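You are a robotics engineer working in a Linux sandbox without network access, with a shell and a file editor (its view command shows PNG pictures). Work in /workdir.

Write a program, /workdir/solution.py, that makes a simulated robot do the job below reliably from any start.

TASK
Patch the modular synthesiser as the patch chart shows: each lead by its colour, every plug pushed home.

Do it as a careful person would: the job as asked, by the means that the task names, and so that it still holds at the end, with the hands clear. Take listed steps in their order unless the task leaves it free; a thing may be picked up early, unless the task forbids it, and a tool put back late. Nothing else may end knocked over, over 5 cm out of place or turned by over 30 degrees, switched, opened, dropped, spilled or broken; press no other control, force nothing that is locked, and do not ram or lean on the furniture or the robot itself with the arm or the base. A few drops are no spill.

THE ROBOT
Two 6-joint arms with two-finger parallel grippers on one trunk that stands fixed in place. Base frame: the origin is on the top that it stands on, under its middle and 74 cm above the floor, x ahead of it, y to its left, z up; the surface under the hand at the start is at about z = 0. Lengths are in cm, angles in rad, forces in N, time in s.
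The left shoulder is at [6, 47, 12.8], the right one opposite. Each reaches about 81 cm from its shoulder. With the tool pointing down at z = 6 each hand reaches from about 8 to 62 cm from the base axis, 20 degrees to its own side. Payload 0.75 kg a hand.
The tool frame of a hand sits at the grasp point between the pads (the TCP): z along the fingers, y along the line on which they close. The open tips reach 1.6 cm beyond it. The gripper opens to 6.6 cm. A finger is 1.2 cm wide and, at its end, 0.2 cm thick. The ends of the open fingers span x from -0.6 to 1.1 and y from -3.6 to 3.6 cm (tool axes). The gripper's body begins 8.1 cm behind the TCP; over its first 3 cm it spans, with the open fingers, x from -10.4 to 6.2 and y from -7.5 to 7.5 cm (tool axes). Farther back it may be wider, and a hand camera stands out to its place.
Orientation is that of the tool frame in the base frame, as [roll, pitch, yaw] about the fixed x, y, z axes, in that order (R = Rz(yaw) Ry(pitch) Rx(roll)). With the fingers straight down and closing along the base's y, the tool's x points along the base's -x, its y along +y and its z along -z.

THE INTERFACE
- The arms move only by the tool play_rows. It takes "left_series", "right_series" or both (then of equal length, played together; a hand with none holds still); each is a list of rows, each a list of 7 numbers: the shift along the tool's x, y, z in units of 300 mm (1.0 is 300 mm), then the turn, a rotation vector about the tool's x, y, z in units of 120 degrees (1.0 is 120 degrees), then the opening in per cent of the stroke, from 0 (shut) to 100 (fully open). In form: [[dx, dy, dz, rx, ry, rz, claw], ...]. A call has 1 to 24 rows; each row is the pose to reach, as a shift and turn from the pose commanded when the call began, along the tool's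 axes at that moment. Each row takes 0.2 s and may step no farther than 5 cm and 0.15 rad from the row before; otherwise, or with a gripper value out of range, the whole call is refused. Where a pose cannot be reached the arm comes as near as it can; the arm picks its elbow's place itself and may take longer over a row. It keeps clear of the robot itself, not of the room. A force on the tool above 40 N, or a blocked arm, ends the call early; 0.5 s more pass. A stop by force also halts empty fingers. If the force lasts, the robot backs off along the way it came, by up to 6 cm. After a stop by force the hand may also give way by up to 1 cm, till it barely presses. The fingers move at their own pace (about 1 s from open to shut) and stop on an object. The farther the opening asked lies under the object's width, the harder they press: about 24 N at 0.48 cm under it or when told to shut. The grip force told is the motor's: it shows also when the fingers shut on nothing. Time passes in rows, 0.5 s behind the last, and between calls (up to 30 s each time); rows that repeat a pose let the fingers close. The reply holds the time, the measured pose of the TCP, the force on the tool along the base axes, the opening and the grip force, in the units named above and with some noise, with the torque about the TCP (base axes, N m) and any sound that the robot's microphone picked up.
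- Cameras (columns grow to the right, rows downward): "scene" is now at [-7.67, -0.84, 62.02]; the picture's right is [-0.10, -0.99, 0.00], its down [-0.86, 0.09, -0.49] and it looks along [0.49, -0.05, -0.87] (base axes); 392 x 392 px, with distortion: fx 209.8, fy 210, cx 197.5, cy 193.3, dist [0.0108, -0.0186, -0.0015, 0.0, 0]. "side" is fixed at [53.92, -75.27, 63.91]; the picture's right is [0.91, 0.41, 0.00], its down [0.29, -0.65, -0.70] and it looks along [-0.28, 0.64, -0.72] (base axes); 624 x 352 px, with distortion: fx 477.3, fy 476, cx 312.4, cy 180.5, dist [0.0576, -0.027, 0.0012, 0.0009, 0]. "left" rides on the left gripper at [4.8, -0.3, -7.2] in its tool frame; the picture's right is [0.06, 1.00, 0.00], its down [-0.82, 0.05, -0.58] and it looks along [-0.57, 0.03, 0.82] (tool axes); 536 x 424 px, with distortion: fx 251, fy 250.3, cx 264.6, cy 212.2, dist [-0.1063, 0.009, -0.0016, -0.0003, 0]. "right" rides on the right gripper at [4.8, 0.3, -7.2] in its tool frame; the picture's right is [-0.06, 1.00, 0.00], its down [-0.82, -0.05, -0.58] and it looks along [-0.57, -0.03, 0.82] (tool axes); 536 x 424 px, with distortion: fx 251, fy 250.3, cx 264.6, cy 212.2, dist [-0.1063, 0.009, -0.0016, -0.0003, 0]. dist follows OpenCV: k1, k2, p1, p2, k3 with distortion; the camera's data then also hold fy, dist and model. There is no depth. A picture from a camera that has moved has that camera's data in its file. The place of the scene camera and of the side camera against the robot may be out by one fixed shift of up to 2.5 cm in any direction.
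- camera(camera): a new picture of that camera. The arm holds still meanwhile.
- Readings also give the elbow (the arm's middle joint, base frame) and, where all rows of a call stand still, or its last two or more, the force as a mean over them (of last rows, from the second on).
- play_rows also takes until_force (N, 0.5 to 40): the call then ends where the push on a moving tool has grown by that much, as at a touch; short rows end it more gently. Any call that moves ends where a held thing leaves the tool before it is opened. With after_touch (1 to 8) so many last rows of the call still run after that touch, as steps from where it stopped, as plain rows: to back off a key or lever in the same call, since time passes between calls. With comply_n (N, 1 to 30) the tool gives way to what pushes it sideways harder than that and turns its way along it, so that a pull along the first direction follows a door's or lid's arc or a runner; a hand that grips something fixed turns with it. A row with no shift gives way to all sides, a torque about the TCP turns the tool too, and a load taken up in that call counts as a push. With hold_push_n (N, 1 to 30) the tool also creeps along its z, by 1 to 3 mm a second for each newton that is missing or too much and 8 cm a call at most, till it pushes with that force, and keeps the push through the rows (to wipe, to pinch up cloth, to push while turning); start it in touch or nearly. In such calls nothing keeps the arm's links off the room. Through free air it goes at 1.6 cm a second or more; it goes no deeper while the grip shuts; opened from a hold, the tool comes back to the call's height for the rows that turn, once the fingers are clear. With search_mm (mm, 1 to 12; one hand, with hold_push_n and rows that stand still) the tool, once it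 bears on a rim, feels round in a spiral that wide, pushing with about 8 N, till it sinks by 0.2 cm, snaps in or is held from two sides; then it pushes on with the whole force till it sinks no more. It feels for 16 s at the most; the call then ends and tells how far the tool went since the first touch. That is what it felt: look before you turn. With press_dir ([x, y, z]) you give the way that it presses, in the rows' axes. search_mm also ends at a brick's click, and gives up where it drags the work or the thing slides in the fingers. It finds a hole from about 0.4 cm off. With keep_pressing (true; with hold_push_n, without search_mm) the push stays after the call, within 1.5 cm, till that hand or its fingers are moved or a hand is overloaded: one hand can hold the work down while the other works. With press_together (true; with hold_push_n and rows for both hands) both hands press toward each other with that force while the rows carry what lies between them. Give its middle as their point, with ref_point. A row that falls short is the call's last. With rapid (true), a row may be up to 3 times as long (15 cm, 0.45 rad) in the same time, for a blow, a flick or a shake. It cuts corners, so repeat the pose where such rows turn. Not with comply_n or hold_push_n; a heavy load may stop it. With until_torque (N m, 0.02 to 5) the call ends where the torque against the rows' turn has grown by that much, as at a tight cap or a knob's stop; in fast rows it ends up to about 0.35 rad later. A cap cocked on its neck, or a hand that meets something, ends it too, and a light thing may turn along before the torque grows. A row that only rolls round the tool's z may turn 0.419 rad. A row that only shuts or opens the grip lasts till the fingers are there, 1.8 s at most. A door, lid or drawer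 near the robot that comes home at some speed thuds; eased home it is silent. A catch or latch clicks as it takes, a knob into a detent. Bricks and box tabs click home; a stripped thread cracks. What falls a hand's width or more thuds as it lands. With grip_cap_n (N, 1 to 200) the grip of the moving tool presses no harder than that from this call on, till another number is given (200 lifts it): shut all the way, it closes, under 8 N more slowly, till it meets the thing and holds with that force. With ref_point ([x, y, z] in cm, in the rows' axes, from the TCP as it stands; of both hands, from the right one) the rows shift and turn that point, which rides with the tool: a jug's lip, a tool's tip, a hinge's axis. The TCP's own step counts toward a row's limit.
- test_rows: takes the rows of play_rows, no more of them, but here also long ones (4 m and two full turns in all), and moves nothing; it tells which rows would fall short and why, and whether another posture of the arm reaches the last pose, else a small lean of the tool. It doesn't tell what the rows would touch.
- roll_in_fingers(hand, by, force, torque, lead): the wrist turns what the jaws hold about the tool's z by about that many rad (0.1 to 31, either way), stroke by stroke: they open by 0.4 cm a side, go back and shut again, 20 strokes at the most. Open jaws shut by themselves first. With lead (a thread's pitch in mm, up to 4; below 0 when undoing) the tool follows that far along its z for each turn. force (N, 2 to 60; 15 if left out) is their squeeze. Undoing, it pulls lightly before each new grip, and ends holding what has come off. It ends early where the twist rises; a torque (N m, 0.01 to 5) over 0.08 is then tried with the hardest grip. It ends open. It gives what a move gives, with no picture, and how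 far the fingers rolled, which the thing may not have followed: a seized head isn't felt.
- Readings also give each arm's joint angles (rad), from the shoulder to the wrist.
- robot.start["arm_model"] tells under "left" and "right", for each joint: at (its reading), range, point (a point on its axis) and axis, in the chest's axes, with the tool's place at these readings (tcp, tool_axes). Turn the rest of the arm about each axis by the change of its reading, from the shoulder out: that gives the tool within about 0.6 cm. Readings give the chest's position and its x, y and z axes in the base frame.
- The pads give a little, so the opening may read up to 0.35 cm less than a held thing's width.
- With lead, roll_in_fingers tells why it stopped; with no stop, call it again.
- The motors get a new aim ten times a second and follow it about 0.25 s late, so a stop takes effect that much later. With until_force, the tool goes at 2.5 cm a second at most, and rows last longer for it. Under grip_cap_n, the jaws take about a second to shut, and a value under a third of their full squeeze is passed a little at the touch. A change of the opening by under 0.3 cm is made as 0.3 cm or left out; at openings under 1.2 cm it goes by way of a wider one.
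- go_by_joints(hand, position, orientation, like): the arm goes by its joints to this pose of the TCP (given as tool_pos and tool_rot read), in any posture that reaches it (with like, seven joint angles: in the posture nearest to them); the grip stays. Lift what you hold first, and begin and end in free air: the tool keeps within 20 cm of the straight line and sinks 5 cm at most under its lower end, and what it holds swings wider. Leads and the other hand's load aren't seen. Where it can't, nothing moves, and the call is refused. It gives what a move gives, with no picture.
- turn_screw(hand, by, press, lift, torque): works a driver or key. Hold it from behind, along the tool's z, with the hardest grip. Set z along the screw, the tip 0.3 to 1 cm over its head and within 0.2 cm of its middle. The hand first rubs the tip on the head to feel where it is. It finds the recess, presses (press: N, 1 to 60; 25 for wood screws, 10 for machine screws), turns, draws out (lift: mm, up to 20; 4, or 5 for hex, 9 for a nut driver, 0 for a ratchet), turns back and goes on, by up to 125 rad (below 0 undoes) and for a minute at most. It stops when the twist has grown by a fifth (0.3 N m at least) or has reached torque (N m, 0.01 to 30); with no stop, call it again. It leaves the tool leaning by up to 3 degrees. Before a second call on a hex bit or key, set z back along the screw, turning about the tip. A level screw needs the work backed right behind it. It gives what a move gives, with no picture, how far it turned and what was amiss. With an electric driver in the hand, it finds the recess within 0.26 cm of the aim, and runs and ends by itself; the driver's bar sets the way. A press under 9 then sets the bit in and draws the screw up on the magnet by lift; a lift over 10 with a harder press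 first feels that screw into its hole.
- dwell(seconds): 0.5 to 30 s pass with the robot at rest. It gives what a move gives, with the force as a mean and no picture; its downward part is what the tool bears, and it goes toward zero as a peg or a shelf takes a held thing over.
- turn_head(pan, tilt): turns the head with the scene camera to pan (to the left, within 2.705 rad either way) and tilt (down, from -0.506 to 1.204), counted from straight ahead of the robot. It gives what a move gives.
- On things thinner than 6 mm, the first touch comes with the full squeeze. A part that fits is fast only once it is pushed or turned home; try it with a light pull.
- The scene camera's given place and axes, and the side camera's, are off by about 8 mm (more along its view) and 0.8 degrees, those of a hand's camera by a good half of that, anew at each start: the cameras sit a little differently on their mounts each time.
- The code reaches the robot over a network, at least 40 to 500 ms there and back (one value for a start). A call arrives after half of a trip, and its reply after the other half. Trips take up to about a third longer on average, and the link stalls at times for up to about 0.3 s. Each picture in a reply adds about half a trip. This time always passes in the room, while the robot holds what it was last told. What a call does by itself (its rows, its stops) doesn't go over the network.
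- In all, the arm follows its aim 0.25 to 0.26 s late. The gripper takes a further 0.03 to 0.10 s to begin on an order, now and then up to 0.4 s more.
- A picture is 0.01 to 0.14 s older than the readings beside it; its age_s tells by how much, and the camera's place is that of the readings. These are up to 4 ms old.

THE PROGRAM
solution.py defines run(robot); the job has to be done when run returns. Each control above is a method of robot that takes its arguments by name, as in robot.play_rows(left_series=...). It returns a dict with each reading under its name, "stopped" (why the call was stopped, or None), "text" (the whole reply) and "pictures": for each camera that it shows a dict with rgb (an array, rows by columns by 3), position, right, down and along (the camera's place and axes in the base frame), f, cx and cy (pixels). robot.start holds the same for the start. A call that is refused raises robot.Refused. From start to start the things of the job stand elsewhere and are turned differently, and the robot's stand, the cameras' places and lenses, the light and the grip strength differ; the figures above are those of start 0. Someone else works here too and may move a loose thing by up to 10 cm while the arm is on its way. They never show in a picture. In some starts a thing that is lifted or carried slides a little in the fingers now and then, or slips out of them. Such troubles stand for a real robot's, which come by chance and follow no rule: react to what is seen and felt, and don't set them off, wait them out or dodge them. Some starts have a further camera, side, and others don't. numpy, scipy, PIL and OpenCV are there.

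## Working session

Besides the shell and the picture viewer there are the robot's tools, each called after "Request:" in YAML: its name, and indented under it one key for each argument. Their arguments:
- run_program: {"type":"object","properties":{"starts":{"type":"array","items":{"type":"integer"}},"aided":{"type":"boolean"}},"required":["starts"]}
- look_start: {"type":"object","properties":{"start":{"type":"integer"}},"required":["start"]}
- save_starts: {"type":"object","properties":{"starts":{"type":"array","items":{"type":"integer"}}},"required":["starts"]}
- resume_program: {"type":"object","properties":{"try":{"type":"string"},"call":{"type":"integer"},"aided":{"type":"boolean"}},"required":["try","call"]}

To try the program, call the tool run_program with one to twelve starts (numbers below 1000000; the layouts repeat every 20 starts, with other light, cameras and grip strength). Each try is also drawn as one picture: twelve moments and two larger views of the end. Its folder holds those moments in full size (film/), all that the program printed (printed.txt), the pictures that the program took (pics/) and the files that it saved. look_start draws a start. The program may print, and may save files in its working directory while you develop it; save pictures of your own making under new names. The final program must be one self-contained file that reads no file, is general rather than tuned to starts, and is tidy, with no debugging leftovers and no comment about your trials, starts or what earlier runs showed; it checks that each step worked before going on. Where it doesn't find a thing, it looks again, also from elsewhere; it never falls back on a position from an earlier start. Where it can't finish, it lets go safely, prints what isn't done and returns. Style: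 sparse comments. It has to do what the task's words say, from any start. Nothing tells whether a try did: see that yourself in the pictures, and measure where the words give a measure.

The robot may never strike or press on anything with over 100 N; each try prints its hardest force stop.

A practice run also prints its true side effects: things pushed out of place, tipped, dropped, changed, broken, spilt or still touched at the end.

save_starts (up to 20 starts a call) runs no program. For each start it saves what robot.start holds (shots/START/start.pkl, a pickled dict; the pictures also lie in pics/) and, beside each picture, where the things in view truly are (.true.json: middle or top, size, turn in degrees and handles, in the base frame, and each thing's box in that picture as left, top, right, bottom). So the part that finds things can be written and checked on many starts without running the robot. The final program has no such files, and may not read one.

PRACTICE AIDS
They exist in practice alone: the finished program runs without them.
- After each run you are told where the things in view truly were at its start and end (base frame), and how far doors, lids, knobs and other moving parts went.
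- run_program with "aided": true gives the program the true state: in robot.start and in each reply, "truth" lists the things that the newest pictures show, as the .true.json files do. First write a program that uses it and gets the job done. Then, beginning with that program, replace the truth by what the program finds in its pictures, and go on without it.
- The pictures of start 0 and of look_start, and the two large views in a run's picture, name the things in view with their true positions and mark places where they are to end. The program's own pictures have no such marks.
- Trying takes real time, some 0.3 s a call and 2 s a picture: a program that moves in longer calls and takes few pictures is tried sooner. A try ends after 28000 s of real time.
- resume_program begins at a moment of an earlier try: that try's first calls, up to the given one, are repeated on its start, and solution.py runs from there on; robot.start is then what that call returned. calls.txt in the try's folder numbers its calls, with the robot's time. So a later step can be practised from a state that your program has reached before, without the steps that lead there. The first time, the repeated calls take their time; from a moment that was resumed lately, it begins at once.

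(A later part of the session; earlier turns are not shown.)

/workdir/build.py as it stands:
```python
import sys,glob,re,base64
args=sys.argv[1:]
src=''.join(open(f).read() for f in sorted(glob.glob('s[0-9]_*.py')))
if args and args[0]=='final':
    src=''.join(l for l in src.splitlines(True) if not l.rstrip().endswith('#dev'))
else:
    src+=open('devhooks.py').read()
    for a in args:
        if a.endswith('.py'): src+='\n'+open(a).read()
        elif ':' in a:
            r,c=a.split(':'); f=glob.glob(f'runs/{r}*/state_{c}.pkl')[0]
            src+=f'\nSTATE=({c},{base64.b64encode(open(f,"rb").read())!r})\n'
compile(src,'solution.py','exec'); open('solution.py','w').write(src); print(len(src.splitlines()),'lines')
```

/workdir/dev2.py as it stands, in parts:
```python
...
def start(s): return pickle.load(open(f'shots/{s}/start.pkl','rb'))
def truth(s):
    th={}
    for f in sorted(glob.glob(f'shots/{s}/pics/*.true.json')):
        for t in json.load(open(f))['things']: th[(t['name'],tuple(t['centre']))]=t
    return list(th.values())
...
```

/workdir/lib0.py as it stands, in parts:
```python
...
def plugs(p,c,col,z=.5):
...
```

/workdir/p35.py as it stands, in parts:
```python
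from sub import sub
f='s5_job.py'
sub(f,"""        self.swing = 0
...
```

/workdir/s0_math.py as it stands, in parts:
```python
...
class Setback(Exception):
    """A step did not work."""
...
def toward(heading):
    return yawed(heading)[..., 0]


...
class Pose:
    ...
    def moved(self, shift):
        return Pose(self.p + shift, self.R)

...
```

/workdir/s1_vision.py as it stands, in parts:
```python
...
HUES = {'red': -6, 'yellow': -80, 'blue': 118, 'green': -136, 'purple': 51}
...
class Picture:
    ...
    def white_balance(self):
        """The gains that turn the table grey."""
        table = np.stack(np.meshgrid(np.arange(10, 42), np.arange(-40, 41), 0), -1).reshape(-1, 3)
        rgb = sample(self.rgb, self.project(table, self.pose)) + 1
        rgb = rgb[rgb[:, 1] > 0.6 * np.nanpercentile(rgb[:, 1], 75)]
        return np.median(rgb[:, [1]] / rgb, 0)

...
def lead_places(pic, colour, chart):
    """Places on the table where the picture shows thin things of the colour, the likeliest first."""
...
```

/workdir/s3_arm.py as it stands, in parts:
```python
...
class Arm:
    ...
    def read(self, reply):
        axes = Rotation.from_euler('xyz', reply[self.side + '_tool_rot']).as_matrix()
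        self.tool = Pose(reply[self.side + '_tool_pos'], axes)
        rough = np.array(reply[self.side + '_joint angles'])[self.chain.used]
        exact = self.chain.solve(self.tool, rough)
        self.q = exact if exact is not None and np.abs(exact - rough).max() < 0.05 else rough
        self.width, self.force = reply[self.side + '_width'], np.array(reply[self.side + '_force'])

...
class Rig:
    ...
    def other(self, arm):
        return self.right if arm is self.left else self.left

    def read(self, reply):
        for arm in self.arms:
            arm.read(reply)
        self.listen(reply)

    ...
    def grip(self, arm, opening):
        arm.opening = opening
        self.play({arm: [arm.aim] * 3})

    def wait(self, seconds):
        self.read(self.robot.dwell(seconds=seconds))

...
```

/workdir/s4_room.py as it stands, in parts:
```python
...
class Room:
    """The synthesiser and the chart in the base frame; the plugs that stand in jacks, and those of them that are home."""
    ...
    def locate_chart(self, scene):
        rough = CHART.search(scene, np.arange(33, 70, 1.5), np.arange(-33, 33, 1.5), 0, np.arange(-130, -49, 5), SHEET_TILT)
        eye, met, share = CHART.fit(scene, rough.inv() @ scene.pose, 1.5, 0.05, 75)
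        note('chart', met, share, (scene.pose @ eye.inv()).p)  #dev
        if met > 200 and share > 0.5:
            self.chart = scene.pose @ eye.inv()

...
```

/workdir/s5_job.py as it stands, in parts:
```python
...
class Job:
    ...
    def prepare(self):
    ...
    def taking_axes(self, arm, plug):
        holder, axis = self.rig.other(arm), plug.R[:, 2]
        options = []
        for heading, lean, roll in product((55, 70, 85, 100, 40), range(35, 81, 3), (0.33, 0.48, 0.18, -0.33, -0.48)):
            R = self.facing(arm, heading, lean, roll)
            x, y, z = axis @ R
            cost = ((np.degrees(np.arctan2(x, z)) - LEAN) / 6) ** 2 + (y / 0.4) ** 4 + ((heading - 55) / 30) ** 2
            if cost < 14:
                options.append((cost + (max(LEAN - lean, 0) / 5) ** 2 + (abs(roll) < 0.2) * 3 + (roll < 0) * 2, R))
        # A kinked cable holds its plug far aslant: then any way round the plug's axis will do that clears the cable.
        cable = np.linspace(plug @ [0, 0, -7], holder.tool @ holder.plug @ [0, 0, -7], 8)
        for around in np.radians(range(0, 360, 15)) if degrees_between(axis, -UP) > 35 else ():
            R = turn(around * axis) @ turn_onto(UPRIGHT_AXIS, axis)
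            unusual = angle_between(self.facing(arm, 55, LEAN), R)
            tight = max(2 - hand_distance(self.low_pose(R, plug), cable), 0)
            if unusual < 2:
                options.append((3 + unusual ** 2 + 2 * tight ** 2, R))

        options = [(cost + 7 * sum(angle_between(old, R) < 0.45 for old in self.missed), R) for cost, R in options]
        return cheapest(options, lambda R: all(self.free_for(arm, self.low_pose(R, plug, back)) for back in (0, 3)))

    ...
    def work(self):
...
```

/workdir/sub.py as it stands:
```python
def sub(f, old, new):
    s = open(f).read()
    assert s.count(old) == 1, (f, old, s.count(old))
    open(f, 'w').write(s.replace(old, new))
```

```bash
cd /workdir && python3 - <<'E'
from sub import sub
sub('s5_job.py',"if unusual < 2:","if unusual < 2 and R[2, 2] < 0.2:")
E
cat > e9.py <<'E'
DEV_PATIENCE = 24


def experiment(robot):
    import random
    rnd = random.Random(int(abs(robot.start['left_tool_pos'][0] * 1000)))
    colours = list(HUES); rnd.shuffle(colours)
    plan = {'lose': set(colours[:2]), 'miss': set(colours[2:4]), 'drop': {colours[4]}}
    note('PLAN', plan)

    class Faulty(Job):
        def hover(self, arm, colour, jack, hole):
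            if colour in plan['lose'] and colour in self.room.plugs.values():
                plan['lose'].discard(colour)
                Job.hover(self, arm, colour, jack, hole)
                note('FAULT lose', colour)
                arm.upright = False
                raise Setback('injected loss')
            return Job.hover(self, arm, colour, jack, hole)

        def push_home(self, arm, colour, mouth):
            if colour in plan['miss'] and colour in self.room.plugs.values():
                plan['miss'].discard(colour)
                off = rnd.uniform(0.2, 0.45) * toward(rnd.uniform(0, 360))
                note('FAULT miss', colour, off)
                mouth = mouth.moved(off)
            return Job.push_home(self, arm, colour, mouth)

        def spot_hanging(self, arm, colour, swing):
            seen = Job.spot_hanging(self, arm, colour, swing)
            if colour in plan['drop'] and rnd.random() < 0.6:
                plan['drop'].discard(colour)
                note('FAULT drop', colour)
                holder = self.rig.other(arm)
                self.rig.grip(holder, 2.0)
                self.rig.wait(1)
                self.rig.grip(holder, 0)
            return seen

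    job = Faulty(robot)
    job.prepare()
    job.work()
E
python3 build.py e9.py; cat > t48.py <<'E'
exec(open('dev2.py').read())
note=lambda *a:None
import warnings; warnings.simplefilter('error')
for s in range(20):
    S=start(s); pic=Picture(S['pictures']['scene']); pic=Picture(S['pictures']['scene'],pic.white_balance())
    room=Room(); room.locate_chart(pic)
    if room.chart is None: print(s,'no chart'); continue
    T=truth(s); out=[]
    for c in HUES:
        P=[np.array(t['centre']) for t in T if t['name']==c+' plug']
        pl=lead_places(pic,c,room.chart)
        out.append((c[0],[round(min([np.linalg.norm((p-q)[:2]) for q in P] or [-1])) for p in pl]))
    print(s,out)
E
python3 t48.py
```

```text
1825 lines
0 [('r', [2, 51, 11]), ('y', [2, 54, 63]), ('b', [3]), ('g', [2]), ('p', [1])]
1 no chart
2 [('r', [1, 40]), ('y', [0]), ('b', [1]), ('g', [1]), ('p', [2])]
3 [('r', [1, 55, 43]), ('y', [1]), ('b', [1, 11]), ('g', [1]), ('p', [1])]
4 [('r', [2, 56]), ('y', [2, 29]), ('b', [3]), ('g', [2]), ('p', [3])]
5 [('r', [3, 42]), ('y', [3, 53, 63]), ('b', [4, 13]), ('g', [2]), ('p', [4])]
6 [('r', [2]), ('y', [1, 27]), ('b', [1]), ('g', [2]), ('p', [2])]
7 [('r', [2, 58, 56]), ('y', [2, 9, 32]), ('b', [1]), ('g', [1]), ('p', [2])]
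8 [('r', [2, 62, 57]), ('y', [2, 20]), ('b', [0]), ('g', [3]), ('p', [2, 8])]
9 [('r', [1, 59, 59]), ('y', [1, 19, 32]), ('b', [1]), ('g', [1]), ('p', [2])]
10 [('r', [2, 9, 62]), ('y', [1, 40, 22]), ('b', [3]), ('g', [2]), ('p', [3])]
11 [('r', [1, 67]), ('y', [2, 30]), ('b', [2]), ('g', [2]), ('p', [1])]
12 [('r', [1, 48, 9]), ('y', [1]), ('b', [1]), ('g', [2]), ('p', [1, 8])]
13 [('r', [2, 37, 43]), ('y', [3, 27, 7]), ('b', [3]), ('g', [3]), ('p', [3])]
14 [('r', [1, 9, 66]), ('y', [2, 40, 51]), ('b', [3]), ('g', [1]), ('p', [2])]
15 [('r', [1, 50, 37]), ('y', [2, 26]), ('b', [1]), ('g', [3]), ('p', [2])]
16 [('r', [1, 66]), ('y', [2, 11, 27]), ('b', [1]), ('g', [1]), ('p', [1])]
17 [('r', [58, 3, 47]), ('y', [3, 46, 40]), ('b', [3]), ('g', [2]), ('p', [2])]
18 [('r', [2, 43, 70]), ('y', [2, 42, 62]), ('b', [2, 11]), ('g', [2]), ('p', [1])]
19 [('r', [1, 60, 62]), ('y', [0]), ('b', [0]), ('g', [1, 3]), ('p', [1])]
Exception ignored in: <_io.FileIO name='shots/0/start.pkl' mode='rb' closefd=True>
Traceback (most recent call last):
  File "<string>", line 14, in start
ResourceWarning: unclosed file <_io.BufferedReader name='shots/0/start.pkl'>
Exception ignored in: <_io.FileIO name='shots/0/pics/000_left.true.json' mode='rb' closefd=True>
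Traceback (most recent call last):
  File "<string>", line 18, in truth
ResourceWarning: unclosed file <_io.TextIOWrapper name='shots/0/pics/000_left.true.json' mode='r' encoding='UTF-8'>
Exception ignored in: <_io.FileIO name='shots/0/pics/000_right.true.json' mode='rb' closefd=True>
Traceback (most recent call last):
  File "<string>", line 18, in truth
ResourceWarning: unclosed file <_io.TextIOWrapper name='shots/0/pics/000_right.true.json' mode='r' encoding='UTF-8'>
Exception ignored in: <_io.FileIO name='shots/0/pics/000_scene.true.json' mode='rb' closefd=True>
Traceback (most recent call last):
  File "<string>", line 18, in truth
ResourceWarning: unclosed file <_io.TextIOWrapper name='shots/0/pics/000_scene.true.json' mode='r' encoding='UTF-8'>
Exception ignored in: <_io.FileIO name='shots/0/pics/000_side.true.json' mode='rb' closefd=True>
Traceback (most recent call last):
  File "<string>", line 18, in truth
ResourceWarning: unclosed file <_io.TextIOWrapper name='shots/0/pics/000_side.true.json' mode='r' encoding='UTF-8'>
Exception ignored in: <_io.FileIO name='shots/1/start.pkl' mode='rb' closefd=True>
Traceback (most recent call last):
  File "<string>", line 14, in start
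ResourceWarning: unclosed file <_io.BufferedReader name='shots/1/start.pkl'>
Exception ignored in: <_io.FileIO name='shots/2/start.pkl' mode='rb' closefd=True>
Traceback (most recent call last):
  File "<string>", line 14, in start
ResourceWarning: unclosed file <_io.BufferedReader name='shots/2/start.pkl'>
Exception ignored in: <_io.FileIO name='shots/2/pics/000_left.true.json' mode='rb' closefd=True>
Traceback (most recent call last):
  File "<string>", line 18, in truth
ResourceWarning: unclosed file <_io.TextIOWrapper name='shots/2/pics/000_left.true.json' mode='r' encoding='UTF-8'>
Exception ignored in: <_io.FileIO name='shots/2/pics/000_right.true.json' mode='rb' closefd=True>
Traceback (most recent call last):
  File "<string>", line 18, in truth
ResourceWarning: unclosed file <_io.TextIOWrapper name='shots/2/pics/000_right.true.json' mode='r' encoding='UTF-8'>
Exception ignored in: <_io.FileIO name='shots/2/pics/000_scene.true.json' mode='rb' closefd=True>
Traceback (most recent call last):
  File "<string>", line 18, in truth
ResourceWarning: unclosed file <_io.TextIOWrapper name='shots/2/pics/000_scene.true.json' mode='r' encoding='UTF-8'>
Exception ignored in: <_io.FileIO name='shots/2/pics/000_side.true.json' mode='rb' closefd=True>
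Traceback (most recent call last):
  File "<string>", line 18, in truth
ResourceWarning: unclosed file <_io.TextIOWrapper name='shots/2/pics/000_side.true.json' mode='r' encoding='UTF-8'>
Exception ignored in: <_io.FileIO name='shots/3/start.pkl' mode='rb' closefd=True>
Traceback (most recent call last):
  File "<string>", line 14, in start
ResourceWarning: unclosed file <_io.BufferedReader name='shots/3/start.pkl'>
Exception ignored in: <_io.FileIO name='shots/3/pics/000_left.true.json' mode='rb' closefd=True>
Traceback (most recent call last):
  File "<string>", line 18, in truth
ResourceWarning: unclosed file <_io.TextIOWrapper name='shots/3/pics/000_left.true.json' mode='r' encoding='UTF-8'>
Exception ignored in: <_io.FileIO name='shots/3/pics/000_right.true.json' mode='rb' closefd=True>
Traceback (most recent call last):
  File "<string>", line 18, in truth
ResourceWarning: unclosed file <_io.TextIOWrapper name='shots/3/pics/000_right.true.json' mode='r' encoding='UTF-8'>
Exception ignored in: <_io.FileIO name='shots/3/pics/000_scene.true.json' mode='rb' closefd=True>
Traceback (most recent call last):
  File "<string>", line 18, in truth
ResourceWarning: unclosed file <_io.TextIOWrapper name='shots/3/pics/000_scene.true.json' mode='r' encoding='UTF-8'>
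Exception ignored in: <_io.FileIO name='shots/3/pics/000_side.true.json' mode='rb' closefd=True>
Traceback (most recent call last):
  File "<string>", line 18, in truth
ResourceWarning: unclosed file <_io.TextIOWrapper name='shots/3/pics/000_side.true.json' mode='r' encoding='UTF-8'>
Exception ignored in: <_io.FileIO name='shots/4/start.pkl' mode='rb' closefd=True>
Traceback (most recent call last):
  File "<string>", line 14, in start
ResourceWarning: unclosed file <_io.BufferedReader name='shots/4/start.pkl'>
Exception ignored in: <_io.FileIO name='shots/4/pics/000_left.true.json' mode='rb' closefd=True>
Traceback (most recent call last):
  File "<string>", line 18, in truth
ResourceWarning: unclosed file <_io.TextIOWrapper name='shots/4/pics/000_left.true.json' mode='r' encoding='UTF-8'>
Exception ignored in: <_io.FileIO name='shots/4/pics/000_right.true.json' mode='rb' closefd=True>
Traceback (most recent call last):
  File "<string>", line 18, in truth
ResourceWarning: unclosed file <_io.TextIOWrapper name='shots/4/pics/000_right.true.json' mode='r' encoding='UTF-8'>
Exception ignored in: <_io.FileIO name='shots/4/pics/000_scene.true.json' mode='rb' closefd=True>
Traceback (most recent call last):
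  File "<string>", line 18, in truth
ResourceWarning: unclosed file <_io.TextIOWrapper name='shots/4/pics/000_scene.true.json' mode='r' encoding='UTF-8'>
Exception ignored in: <_io.FileIO name='shots/4/pics/000_side.true.json' mode='rb' closefd=True>
Traceback (most recent call last):
  File "<string>", line 18, in truth
ResourceWarning: unclosed file <_io.TextIOWrapper name='shots/4/pics/000_side.true.json' mode='r' encoding='UTF-8'>
Exception ignored in: <_io.FileIO name='shots/5/start.pkl' mode='rb' closefd=True>
Traceback (most recent call last):
  File "<string>", line 14, in start
ResourceWarning: unclosed file <_io.BufferedReader name='shots/5/start.pkl'>
Exception ignored in: <_io.FileIO name='shots/5/pics/000_left.true.json' mode='rb' closefd=True>
Traceback (most recent call last):
  File "<string>", line 18, in truth
ResourceWarning: unclosed file <_io.TextIOWrapper name='shots/5/pics/000_left.true.json' mode='r' encoding='UTF-8'>
Exception ignored in: <_io.FileIO name='shots/5/pics/000_right.true.json' mode='rb' closefd=True>
Traceback (most recent call last):
  File "<string>", line 18, in truth
ResourceWarning: unclosed file <_io.TextIOWrapper name='shots/5/pics/000_right.true.json' mode='r' encoding='UTF-8'>
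Exception ignored in: <_io.FileIO name='shots/5/pics/000_scene.true.json' mode='rb' closefd=True>
Traceback (most recent call last):
  File "<string>", line 18, in truth
ResourceWarning: unclosed file <_io.TextIOWrapper name='shots/5/pics/000_scene.true.json' mode='r' encoding='UTF-8'>
Exception ignored in: <_io.FileIO name='shots/5/pics/000_side.true.json' mode='rb' closefd=True>
Traceback (most recent call last):
  File "<string>", line 18, in truth
ResourceWarning: unclosed file <_io.TextIOWrapper name='shots/5/pics/000_side.true.json' mode='r' encoding='UTF-8'>
Exception ignored in: <_io.FileIO name='shots/6/start.pkl' mode='rb' closefd=True>
Traceback (most recent call last):
  File "<string>", line 14, in start
ResourceWarning: unclosed file <_io.BufferedReader name='shots/6/start.pkl'>
Exception ignored in: <_io.FileIO name='shots/6/pics/000_left.true.json' mode='rb' closefd=True>
Traceback (most recent call last):
  File "<string>", line 18, in truth
ResourceWarning: unclosed file <_io.TextIOWrapper name='shots/6/pics/000_left.true.json' mode='r' encoding='UTF-8'>
Exception ignored in: <_io.FileIO name='shots/6/pics/000_right.true.json' mode='rb' closefd=True>
Traceback (most recent call last):
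  File "<string>", line 18, in truth
ResourceWarning: unclosed file <_io.TextIOWrapper name='shots/6/pics/000_right.true.json' mode='r' encoding='UTF-8'>
Exception ignored in: <_io.FileIO name='shots/6/pics/000_scene.true.json' mode='rb' closefd=True>
Traceback (most recent call last):
  File "<string>", line 18, in truth
ResourceWarning: unclosed file <_io.TextIOWrapper name='shots/6/pics/000_scene.true.json' mode='r' encoding='UTF-8'>
Exception ignored in: <_io.FileIO name='shots/6/pics/000_side.true.json' mode='rb' closefd=True>
Traceback (most recent call last):
  File "<string>", line 18, in truth
ResourceWarning: unclosed file <_io.TextIOWrapper name='shots/6/pics/000_side.true.json' mode='r' encoding='UTF-8'>
Exception ignored in: <_io.FileIO name='shots/7/start.pkl' mode='rb' closefd=True>
Traceback (most recent call last):
  File "<string>", line 14, in start
ResourceWarning: unclosed file <_io.BufferedReader name='shots/7/start.pkl'>
Exception ignored in: <_io.FileIO name='shots/7/pics/000_left.true.json' mode='rb' closefd=True>
Traceback (most recent call last):
  File "<string>", line 18, in truth
ResourceWarning: unclosed file <_io.TextIOWrapper name='shots/7/pics/000_left.true.json' mode='r' encoding='UTF-8'>
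Exception ignored in: <_io.FileIO name='shots/7/pics/000_right.true.json' mode='rb' closefd=True>
Traceback (most recent call last):
  File "<string>", line 18, in truth
ResourceWarning: unclosed file <_io.TextIOWrapper name='shots/7/pics/000_right.true.json' mode='r' encoding='UTF-8'>
Exception ignored in: <_io.FileIO name='shots/7/pics/000_scene.true.json' mode='rb' closefd=True>
Traceback (most recent call last):
  File "<string>", line 18, in truth
ResourceWarning: unclosed file <_io.TextIOWrapper name='shots/7/pics/000_scene.true.json' mode='r' encoding='UTF-8'>
Exception ignored in: <_io.FileIO name='shots/7/pics/000_side.true.json' mode='rb' closefd=True>
Traceback (most recent call last):
  File "<string>", line 18, in truth
ResourceWarning: unclosed file <_io.TextIOWrapper name='shots/7/pics/000_side.true.json' mode='r' encoding='UTF-8'>
Exception ignored in: <_io.FileIO name='shots/8/start.pkl' mode='rb' closefd=True>
Traceback (most recent call last):
  File "<string>", line 14, in start
ResourceWarning: unclosed file <_io.BufferedReader name='shots/8/start.pkl'>
Exception ignored in: <_io.FileIO name='shots/8/pics/000_left.true.json' mode='rb' closefd=True>
Traceback (most recent call last):
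  File "<string>", line 18, in truth
ResourceWarning: unclosed file <_io.TextIOWrapper name='shots/8/pics/000_left.true.json' mode='r' encoding='UTF-8'>
Exception ignored in: <_io.FileIO name='shots/8/pics/000_right.true.json' mode='rb' closefd=True>
Traceback (most recent call last):
  File "<string>", line 18, in truth
ResourceWarning: unclosed file <_io.TextIOWrapper name='shots/8/pics/000_right.true.json' mode='r' encoding='UTF-8'>
Exception ignored in: <_io.FileIO name='shots/8/pics/000_scene.true.json' mode='rb' closefd=True>
Traceback (most recent call last):
  File "<string>", line 18, in truth
ResourceWarning: unclosed file <_io.TextIOWrapper name='shots/8/pics/000_scene.true.json' mode='r' encoding='UTF-8'>
Exception ignored in: <_io.FileIO name='shots/8/pics/000_side.true.json' mode='rb' closefd=True>
Traceback (most recent call last):
  File "<string>", line 18, in truth
ResourceWarning: unclosed file <_io.TextIOWrapper name='shots/8/pics/000_side.true.json' mode='r' encoding='UTF-8'>
Exception ignored in: <_io.FileIO name='shots/9/start.pkl' mode='rb' closefd=True>
Traceback (most recent call last):
  File "<string>", line 14, in start
ResourceWarning: unclosed file <_io.BufferedReader name='shots/9/start.pkl'>
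Exception ignored in: <_io.FileIO name='shots/9/pics/000_left.true.json' mode='rb' closefd=True>
Traceback (most recent call last):
  File "<string>", line 18, in truth
ResourceWarning: unclosed file <_io.TextIOWrapper name='shots/9/pics/000_left.true.json' mode='r' encoding='UTF-8'>
Exception ignored in: <_io.FileIO name='shots/9/pics/000_right.true.json' mode='rb' closefd=True>
Traceback (most recent call last):
  File "<string>", line 18, in truth
ResourceWarning: unclosed file <_io.TextIOWrapper name='shots/9/pics/000_right.true.json' mode='r' encoding='UTF-8'>
Exception ignored in: <_io.FileIO name='shots/9/pics/000_scene.true.json' mode='rb' closefd=True>
Traceback (most recent call last):
  File "<string>", line 18, in truth
ResourceWarning: unclosed file <_io.TextIOWrapper name='shots/9/pics/000_scene.true.json' mode='r' encoding='UTF-8'>
Exception ignored in: <_io.FileIO name='shots/9/pics/000_side.true.json' mode='rb' closefd=True>
Traceback (most recent call last):
  File "<string>", line 18, in truth
ResourceWarning: unclosed file <_io.TextIOWrapper name='shots/9/pics/000_side.true.json' mode='r' encoding='UTF-8'>
Exception ignored in: <_io.FileIO name='shots/10/start.pkl' mode='rb' closefd=True>
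Traceback (most recent call last):
  File "<string>", line 14, in start
ResourceWarning: unclosed file <_io.BufferedReader name='shots/10/start.pkl'>
Exception ignored in: <_io.FileIO name='shots/10/pics/000_left.true.json' mode='rb' closefd=True>
Traceback (most recent call last):
  File "<string>", line 18, in truth
ResourceWarning: unclosed file <_io.TextIOWrapper name='shots/10/pics/000_left.true.json' mode='r' encoding='UTF-8'>
Exception ignored in: <_io.FileIO name='shots/10/pics/000_right.true.json' mode='rb' closefd=True>
Traceback (most recent call last):
  File "<string>", line 18, in truth
ResourceWarning: unclosed file <_io.TextIOWrapper name='shots/10/pics/000_right.true.json' mode='r' encoding='UTF-8'>
Exception ignored in: <_io.FileIO name='shots/10/pics/000_scene.true.json' mode='rb' closefd=True>
Traceback (most recent call last):
  File "<string>", line 18, in truth
ResourceWarning: unclosed file <_io.TextIOWrapper name='shots/10/pics/000_scene.true.json' mode='r' encoding='UTF-8'>
Exception ignored in: <_io.FileIO name='shots/10/pics/000_side.true.json' mode='rb' closefd=True>
Traceback (most recent call last):
  File "<string>", line 18, in truth
ResourceWarning: unclosed file <_io.TextIOWrapper name='shots/10/pics/000_side.true.json' mode='r' encoding='UTF-8'>
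Exception ignored in: <_io.FileIO name='shots/11/start.pkl' mode='rb' closefd=True>
Traceback (most recent call last):
  File "<string>", line 14, in start
ResourceWarning: unclosed file <_io.BufferedReader name='shots/11/start.pkl'>
Exception ignored in: <_io.FileIO name='shots/11/pics/000_left.true.json' mode='rb' closefd=True>
Traceback (most recent call last):
  File "<string>", line 18, in truth
ResourceWarning: unclosed file <_io.TextIOWrapper name='shots/11/pics/000_left.true.json' mode='r' encoding='UTF-8'>
Exception ignored in: <_io.FileIO name='shots/11/pics/000_right.true.json' mode='rb' closefd=True>
Traceback (most recent call last):
  File "<string>", line 18, in truth
ResourceWarning: unclosed file <_io.TextIOWrapper name='shots/11/pics/000_right.true.json' mode='r' encoding='UTF-8'>
Exception ignored in: <_io.FileIO name='shots/11/pics/000_scene.true.json' mode='rb' closefd=True>
Traceback (most recent call last):
  File "<string>", line 18, in truth
ResourceWarning: unclosed file <_io.TextIOWrapper name='shots/11/pics/000_scene.true.json' mode='r' encoding='UTF-8'>
Exception ignored in: <_io.FileIO name='shots/11/pics/000_side.true.json' mode='rb' closefd=True>
Traceback (most recent call last):
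  File "<string>", line 18, in truth
ResourceWarning: unclosed file <_io.TextIOWrapper name='shots/11/pics/000_side.true.json' mode='r' encoding='UTF-8'>
Exception ignored in: <_io.FileIO name='shots/12/start.pkl' mode='rb' closefd=True>
Traceback (most recent call last):
  File "<string>", line 14, in start
ResourceWarning: unclosed file <_io.BufferedReader name='shots/12/start.pkl'>
Exception ignored in: <_io.FileIO name='shots/12/pics/000_left.true.json' mode='rb' closefd=True>
Traceback (most recent call last):
  File "<string>", line 18, in truth
ResourceWarning: unclosed file <_io.TextIOWrapper name='shots/12/pics/000_left.true.json' mode='r' encoding='UTF-8'>
Exception ignored in: <_io.FileIO name='shots/12/pics/000_right.true.json' mode='rb' closefd=True>
Traceback (most recent call last):
  File "<string>", line 18, in truth
ResourceWarning: unclosed file <_io.TextIOWrapper name='shots/12/pics/000_right.true.json' mode='r' encoding='UTF-8'>
Exception ignored in: <_io.FileIO name='shots/12/pics/000_scene.true.json' mode='rb' closefd=True>
Traceback (most recent call last):
  File "<string>", line 18, in truth
ResourceWarning: unclosed file <_io.TextIOWrapper name='shots/12/pics/000_scene.true.json' mode='r' encoding='UTF-8'>
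Exception ignored in: <_io.FileIO name='shots/12/pics/000_side.true.json' mode='rb' closefd=True>
Traceback (most recent call last):
  File "<string>", line 18, in truth
ResourceWarning: unclosed file <_io.TextIOWrapper name='shots/12/pics/000_side.true.json' mode='r' encoding='UTF-8'>
Exception ignored in: <_io.FileIO name='shots/13/start.pkl' mode='rb' closefd=True>
Traceback (most recent call last):
  File "<string>", line 14, in start
ResourceWarning: unclosed file <_io.BufferedReader name='shots/13/start.pkl'>
Exception ignored in: <_io.FileIO name='shots/13/pics/000_left.true.json' mode='rb' closefd=True>
Traceback (most recent call last):
  File "<string>", line 18, in truth
ResourceWarning: unclosed file <_io.TextIOWrapper name='shots/13/pics/000_left.true.json' mode='r' encoding='UTF-8'>
Exception ignored in: <_io.FileIO name='shots/13/pics/000_right.true.json' mode='rb' closefd=True>
Traceback (most recent call last):
  File "<string>", line 18, in truth
ResourceWarning: unclosed file <_io.TextIOWrapper name='shots/13/pics/000_right.true.json' mode='r' encoding='UTF-8'>
Exception ignored in: <_io.FileIO name='shots/13/pics/000_scene.true.json' mode='rb' closefd=True>
Traceback (most recent call last):
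  File "<string>", line 18, in truth
ResourceWarning: unclosed file <_io.TextIOWrapper name='shots/13/pics/000_scene.true.json' mode='r' encoding='UTF-8'>
Exception ignored in: <_io.FileIO name='shots/13/pics/000_side.true.json' mode='rb' closefd=True>
Traceback (most recent call last):
  File "<string>", line 18, in truth
ResourceWarning: unclosed file <_io.TextIOWrapper name='shots/13/pics/000_side.true.json' mode='r' encoding='UTF-8'>
Exception ignored in: <_io.FileIO name='shots/14/start.pkl' mode='rb' closefd=True>
Traceback (most recent call last):
  File "<string>", line 14, in start
ResourceWarning: unclosed file <_io.BufferedReader name='shots/14/start.pkl'>
Exception ignored in: <_io.FileIO name='shots/14/pics/000_left.true.json' mode='rb' closefd=True>
Traceback (most recent call last):
  File "<string>", line 18, in truth
ResourceWarning: unclosed file <_io.TextIOWrapper name='shots/14/pics/000_left.true.json' mode='r' encoding='UTF-8'>
Exception ignored in: <_io.FileIO name='shots/14/pics/000_right.true.json' mode='rb' closefd=True>
Traceback (most recent call last):
  File "<string>", line 18, in truth
ResourceWarning: unclosed file <_io.TextIOWrapper name='shots/14/pics/000_right.true.json' mode='r' encoding='UTF-8'>
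Exception ignored in: <_io.FileIO name='shots/14/pics/000_scene.true.json' mode='rb' closefd=True>
Traceback (most recent call last):
  File "<string>", line 18, in truth
ResourceWarning: unclosed file <_io.TextIOWrapper name='shots/14/pics/000_scene.true.json' mode='r' encoding='UTF-8'>
Exception ignored in: <_io.FileIO name='shots/14/pics/000_side.true.json' mode='rb' closefd=True>
Traceback (most recent call last):
  File "<string>", line 18, in truth
ResourceWarning: unclosed file <_io.TextIOWrapper name='shots/14/pics/000_side.true.json' mode='r' encoding='UTF-8'>
Exception ignored in: <_io.FileIO name='shots/15/start.pkl' mode='rb' closefd=True>
Traceback (most recent call last):
  File "<string>", line 14, in start
ResourceWarning: unclosed file <_io.BufferedReader name='shots/15/start.pkl'>
Exception ignored in: <_io.FileIO name='shots/15/pics/000_left.true.json' mode='rb' closefd=True>
Traceback (most recent call last):
  File "<string>", line 18, in truth
ResourceWarning: unclosed file <_io.TextIOWrapper name='shots/15/pics/000_left.true.json' mode='r' encoding='UTF-8'>
Exception ignored in: <_io.FileIO name='shots/15/pics/000_right.true.json' mode='rb' closefd=True>
Traceback (most recent call last):
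  File "<string>", line 18, in truth
ResourceWarning: unclosed file <_io.TextIOWrapper name='shots/15/pics/000_right.true.json' mode='r' encoding='UTF-8'>
Exception ignored in: <_io.FileIO name='shots/15/pics/000_scene.true.json' mode='rb' closefd=True>
Traceback (most recent call last):
  File "<string>", line 18, in truth
ResourceWarning: unclosed file <_io.TextIOWrapper name='shots/15/pics/000_scene.true.json' mode='r' encoding='UTF-8'>
Exception ignored in: <_io.FileIO name='shots/15/pics/000_side.true.json' mode='rb' closefd=True>
Traceback (most recent call last):
  File "<string>", line 18, in truth
ResourceWarning: unclosed file <_io.TextIOWrapper name='shots/15/pics/000_side.true.json' mode='r' encoding='UTF-8'>
Exception ignored in: <_io.FileIO name='shots/16/start.pkl' mode='rb' closefd=True>
Traceback (most recent call last):
  File "<string>", line 14, in start
ResourceWarning: unclosed file <_io.BufferedReader name='shots/16/start.pkl'>
Exception ignored in: <_io.FileIO name='shots/16/pics/000_left.true.json' mode='rb' closefd=True>
Traceback (most recent call last):
  File "<string>", line 18, in truth
ResourceWarning: unclosed file <_io.TextIOWrapper name='shots/16/pics/000_left.true.json' mode='r' encoding='UTF-8'>
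Exception ignored in: <_io.FileIO name='shots/16/pics/000_right.true.json' mode='rb' closefd=True>
Traceback (most recent call last):
  File "<string>", line 18, in truth
ResourceWarning: unclosed file <_io.TextIOWrapper name='shots/16/pics/000_right.true.json' mode='r' encoding='UTF-8'>
Exception ignored in: <_io.FileIO name='shots/16/pics/000_scene.true.json' mode='rb' closefd=True>
Traceback (most recent call last):
  File "<string>", line 18, in truth
ResourceWarning: unclosed file <_io.TextIOWrapper name='shots/16/pics/000_scene.true.json' mode='r' encoding='UTF-8'>
Exception ignored in: <_io.FileIO name='shots/16/pics/000_side.true.json' mode='rb' closefd=True>
Traceback (most recent call last):
  File "<string>", line 18, in truth
ResourceWarning: unclosed file <_io.TextIOWrapper name='shots/16/pics/000_side.true.json' mode='r' encoding='UTF-8'>
Exception ignored in: <_io.FileIO name='shots/17/start.pkl' mode='rb' closefd=True>
Traceback (most recent call last):
  File "<string>", line 14, in start
ResourceWarning: unclosed file <_io.BufferedReader name='shots/17/start.pkl'>
Exception ignored in: <_io.FileIO name='shots/17/pics/000_left.true.json' mode='rb' closefd=True>
Traceback (most recent call last):
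  File "<string>", line 18, in truth
ResourceWarning: unclosed file <_io.TextIOWrapper name='shots/17/pics/000_left.true.json' mode='r' encoding='UTF-8'>
Exception ignored in: <_io.FileIO name='shots/17/pics/000_right.true.json' mode='rb' closefd=True>
Traceback (most recent call last):
  File "<string>", line 18, in truth
ResourceWarning: unclosed file <_io.TextIOWrapper name='shots/17/pics/000_right.true.json' mode='r' encoding='UTF-8'>
Exception ignored in: <_io.FileIO name='shots/17/pics/000_scene.true.json' mode='rb' closefd=True>
Traceback (most recent call last):
  File "<string>", line 18, in truth
ResourceWarning: unclosed file <_io.TextIOWrapper name='shots/17/pics/000_scene.true.json' mode='r' encoding='UTF-8'>
Exception ignored in: <_io.FileIO name='shots/17/pics/000_side.true.json' mode='rb' closefd=True>
Traceback (most recent call last):
  File "<string>", line 18, in truth
ResourceWarning: unclosed file <_io.TextIOWrapper name='shots/17/pics/000_side.true.json' mode='r' encoding='UTF-8'>
Exception ignored in: <_io.FileIO name='shots/18/start.pkl' mode='rb' closefd=True>
Traceback (most recent call last):
  File "<string>", line 14, in start
ResourceWarning: unclosed file <_io.BufferedReader name='shots/18/start.pkl'>
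Exception ignored in: <_io.FileIO name='shots/18/pics/000_left.true.json' mode='rb' closefd=True>
Traceback (most recent call last):
  File "<string>", line 18, in truth
ResourceWarning: unclosed file <_io.TextIOWrapper name='shots/18/pics/000_left.true.json' mode='r' encoding='UTF-8'>
Exception ignored in: <_io.FileIO name='shots/18/pics/000_right.true.json' mode='rb' closefd=True>
Traceback (most recent call last):
  File "<string>", line 18, in truth
ResourceWarning: unclosed file <_io.TextIOWrapper name='shots/18/pics/000_right.true.json' mode='r' encoding='UTF-8'>
Exception ignored in: <_io.FileIO name='shots/18/pics/000_scene.true.json' mode='rb' closefd=True>
Traceback (most recent call last):
  File "<string>", line 18, in truth
ResourceWarning: unclosed file <_io.TextIOWrapper name='shots/18/pics/000_scene.true.json' mode='r' encoding='UTF-8'>
Exception ignored in: <_io.FileIO name='shots/18/pics/000_side.true.json' mode='rb' closefd=True>
Traceback (most recent call last):
  File "<string>", line 18, in truth
ResourceWarning: unclosed file <_io.TextIOWrapper name='shots/18/pics/000_side.true.json' mode='r' encoding='UTF-8'>
Exception ignored in: <_io.FileIO name='shots/19/start.pkl' mode='rb' closefd=True>
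Traceback (most recent call last):
  File "<string>", line 14, in start
ResourceWarning: unclosed file <_io.BufferedReader name='shots/19/start.pkl'>
Exception ignored in: <_io.FileIO name='shots/19/pics/000_left.true.json' mode='rb' closefd=True>
Traceback (most recent call last):
  File "<string>", line 18, in truth
ResourceWarning: unclosed file <_io.TextIOWrapper name='shots/19/pics/000_left.true.json' mode='r' encoding='UTF-8'>
Exception ignored in: <_io.FileIO name='shots/19/pics/000_right.true.json' mode='rb' closefd=True>
Traceback (most recent call last):
  File "<string>", line 18, in truth
ResourceWarning: unclosed file <_io.TextIOWrapper name='shots/19/pics/000_right.true.json' mode='r' encoding='UTF-8'>
Exception ignored in: <_io.FileIO name='shots/19/pics/000_scene.true.json' mode='rb' closefd=True>
Traceback (most recent call last):
  File "<string>", line 18, in truth
ResourceWarning: unclosed file <_io.TextIOWrapper name='shots/19/pics/000_scene.true.json' mode='r' encoding='UTF-8'>
Exception ignored in: <_io.FileIO name='shots/19/pics/000_side.true.json' mode='rb' closefd=True>
Traceback (most recent call last):
  File "<string>", line 18, in truth
ResourceWarning: unclosed file <_io.TextIOWrapper name='shots/19/pics/000_side.true.json' mode='r' encoding='UTF-8'>
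```

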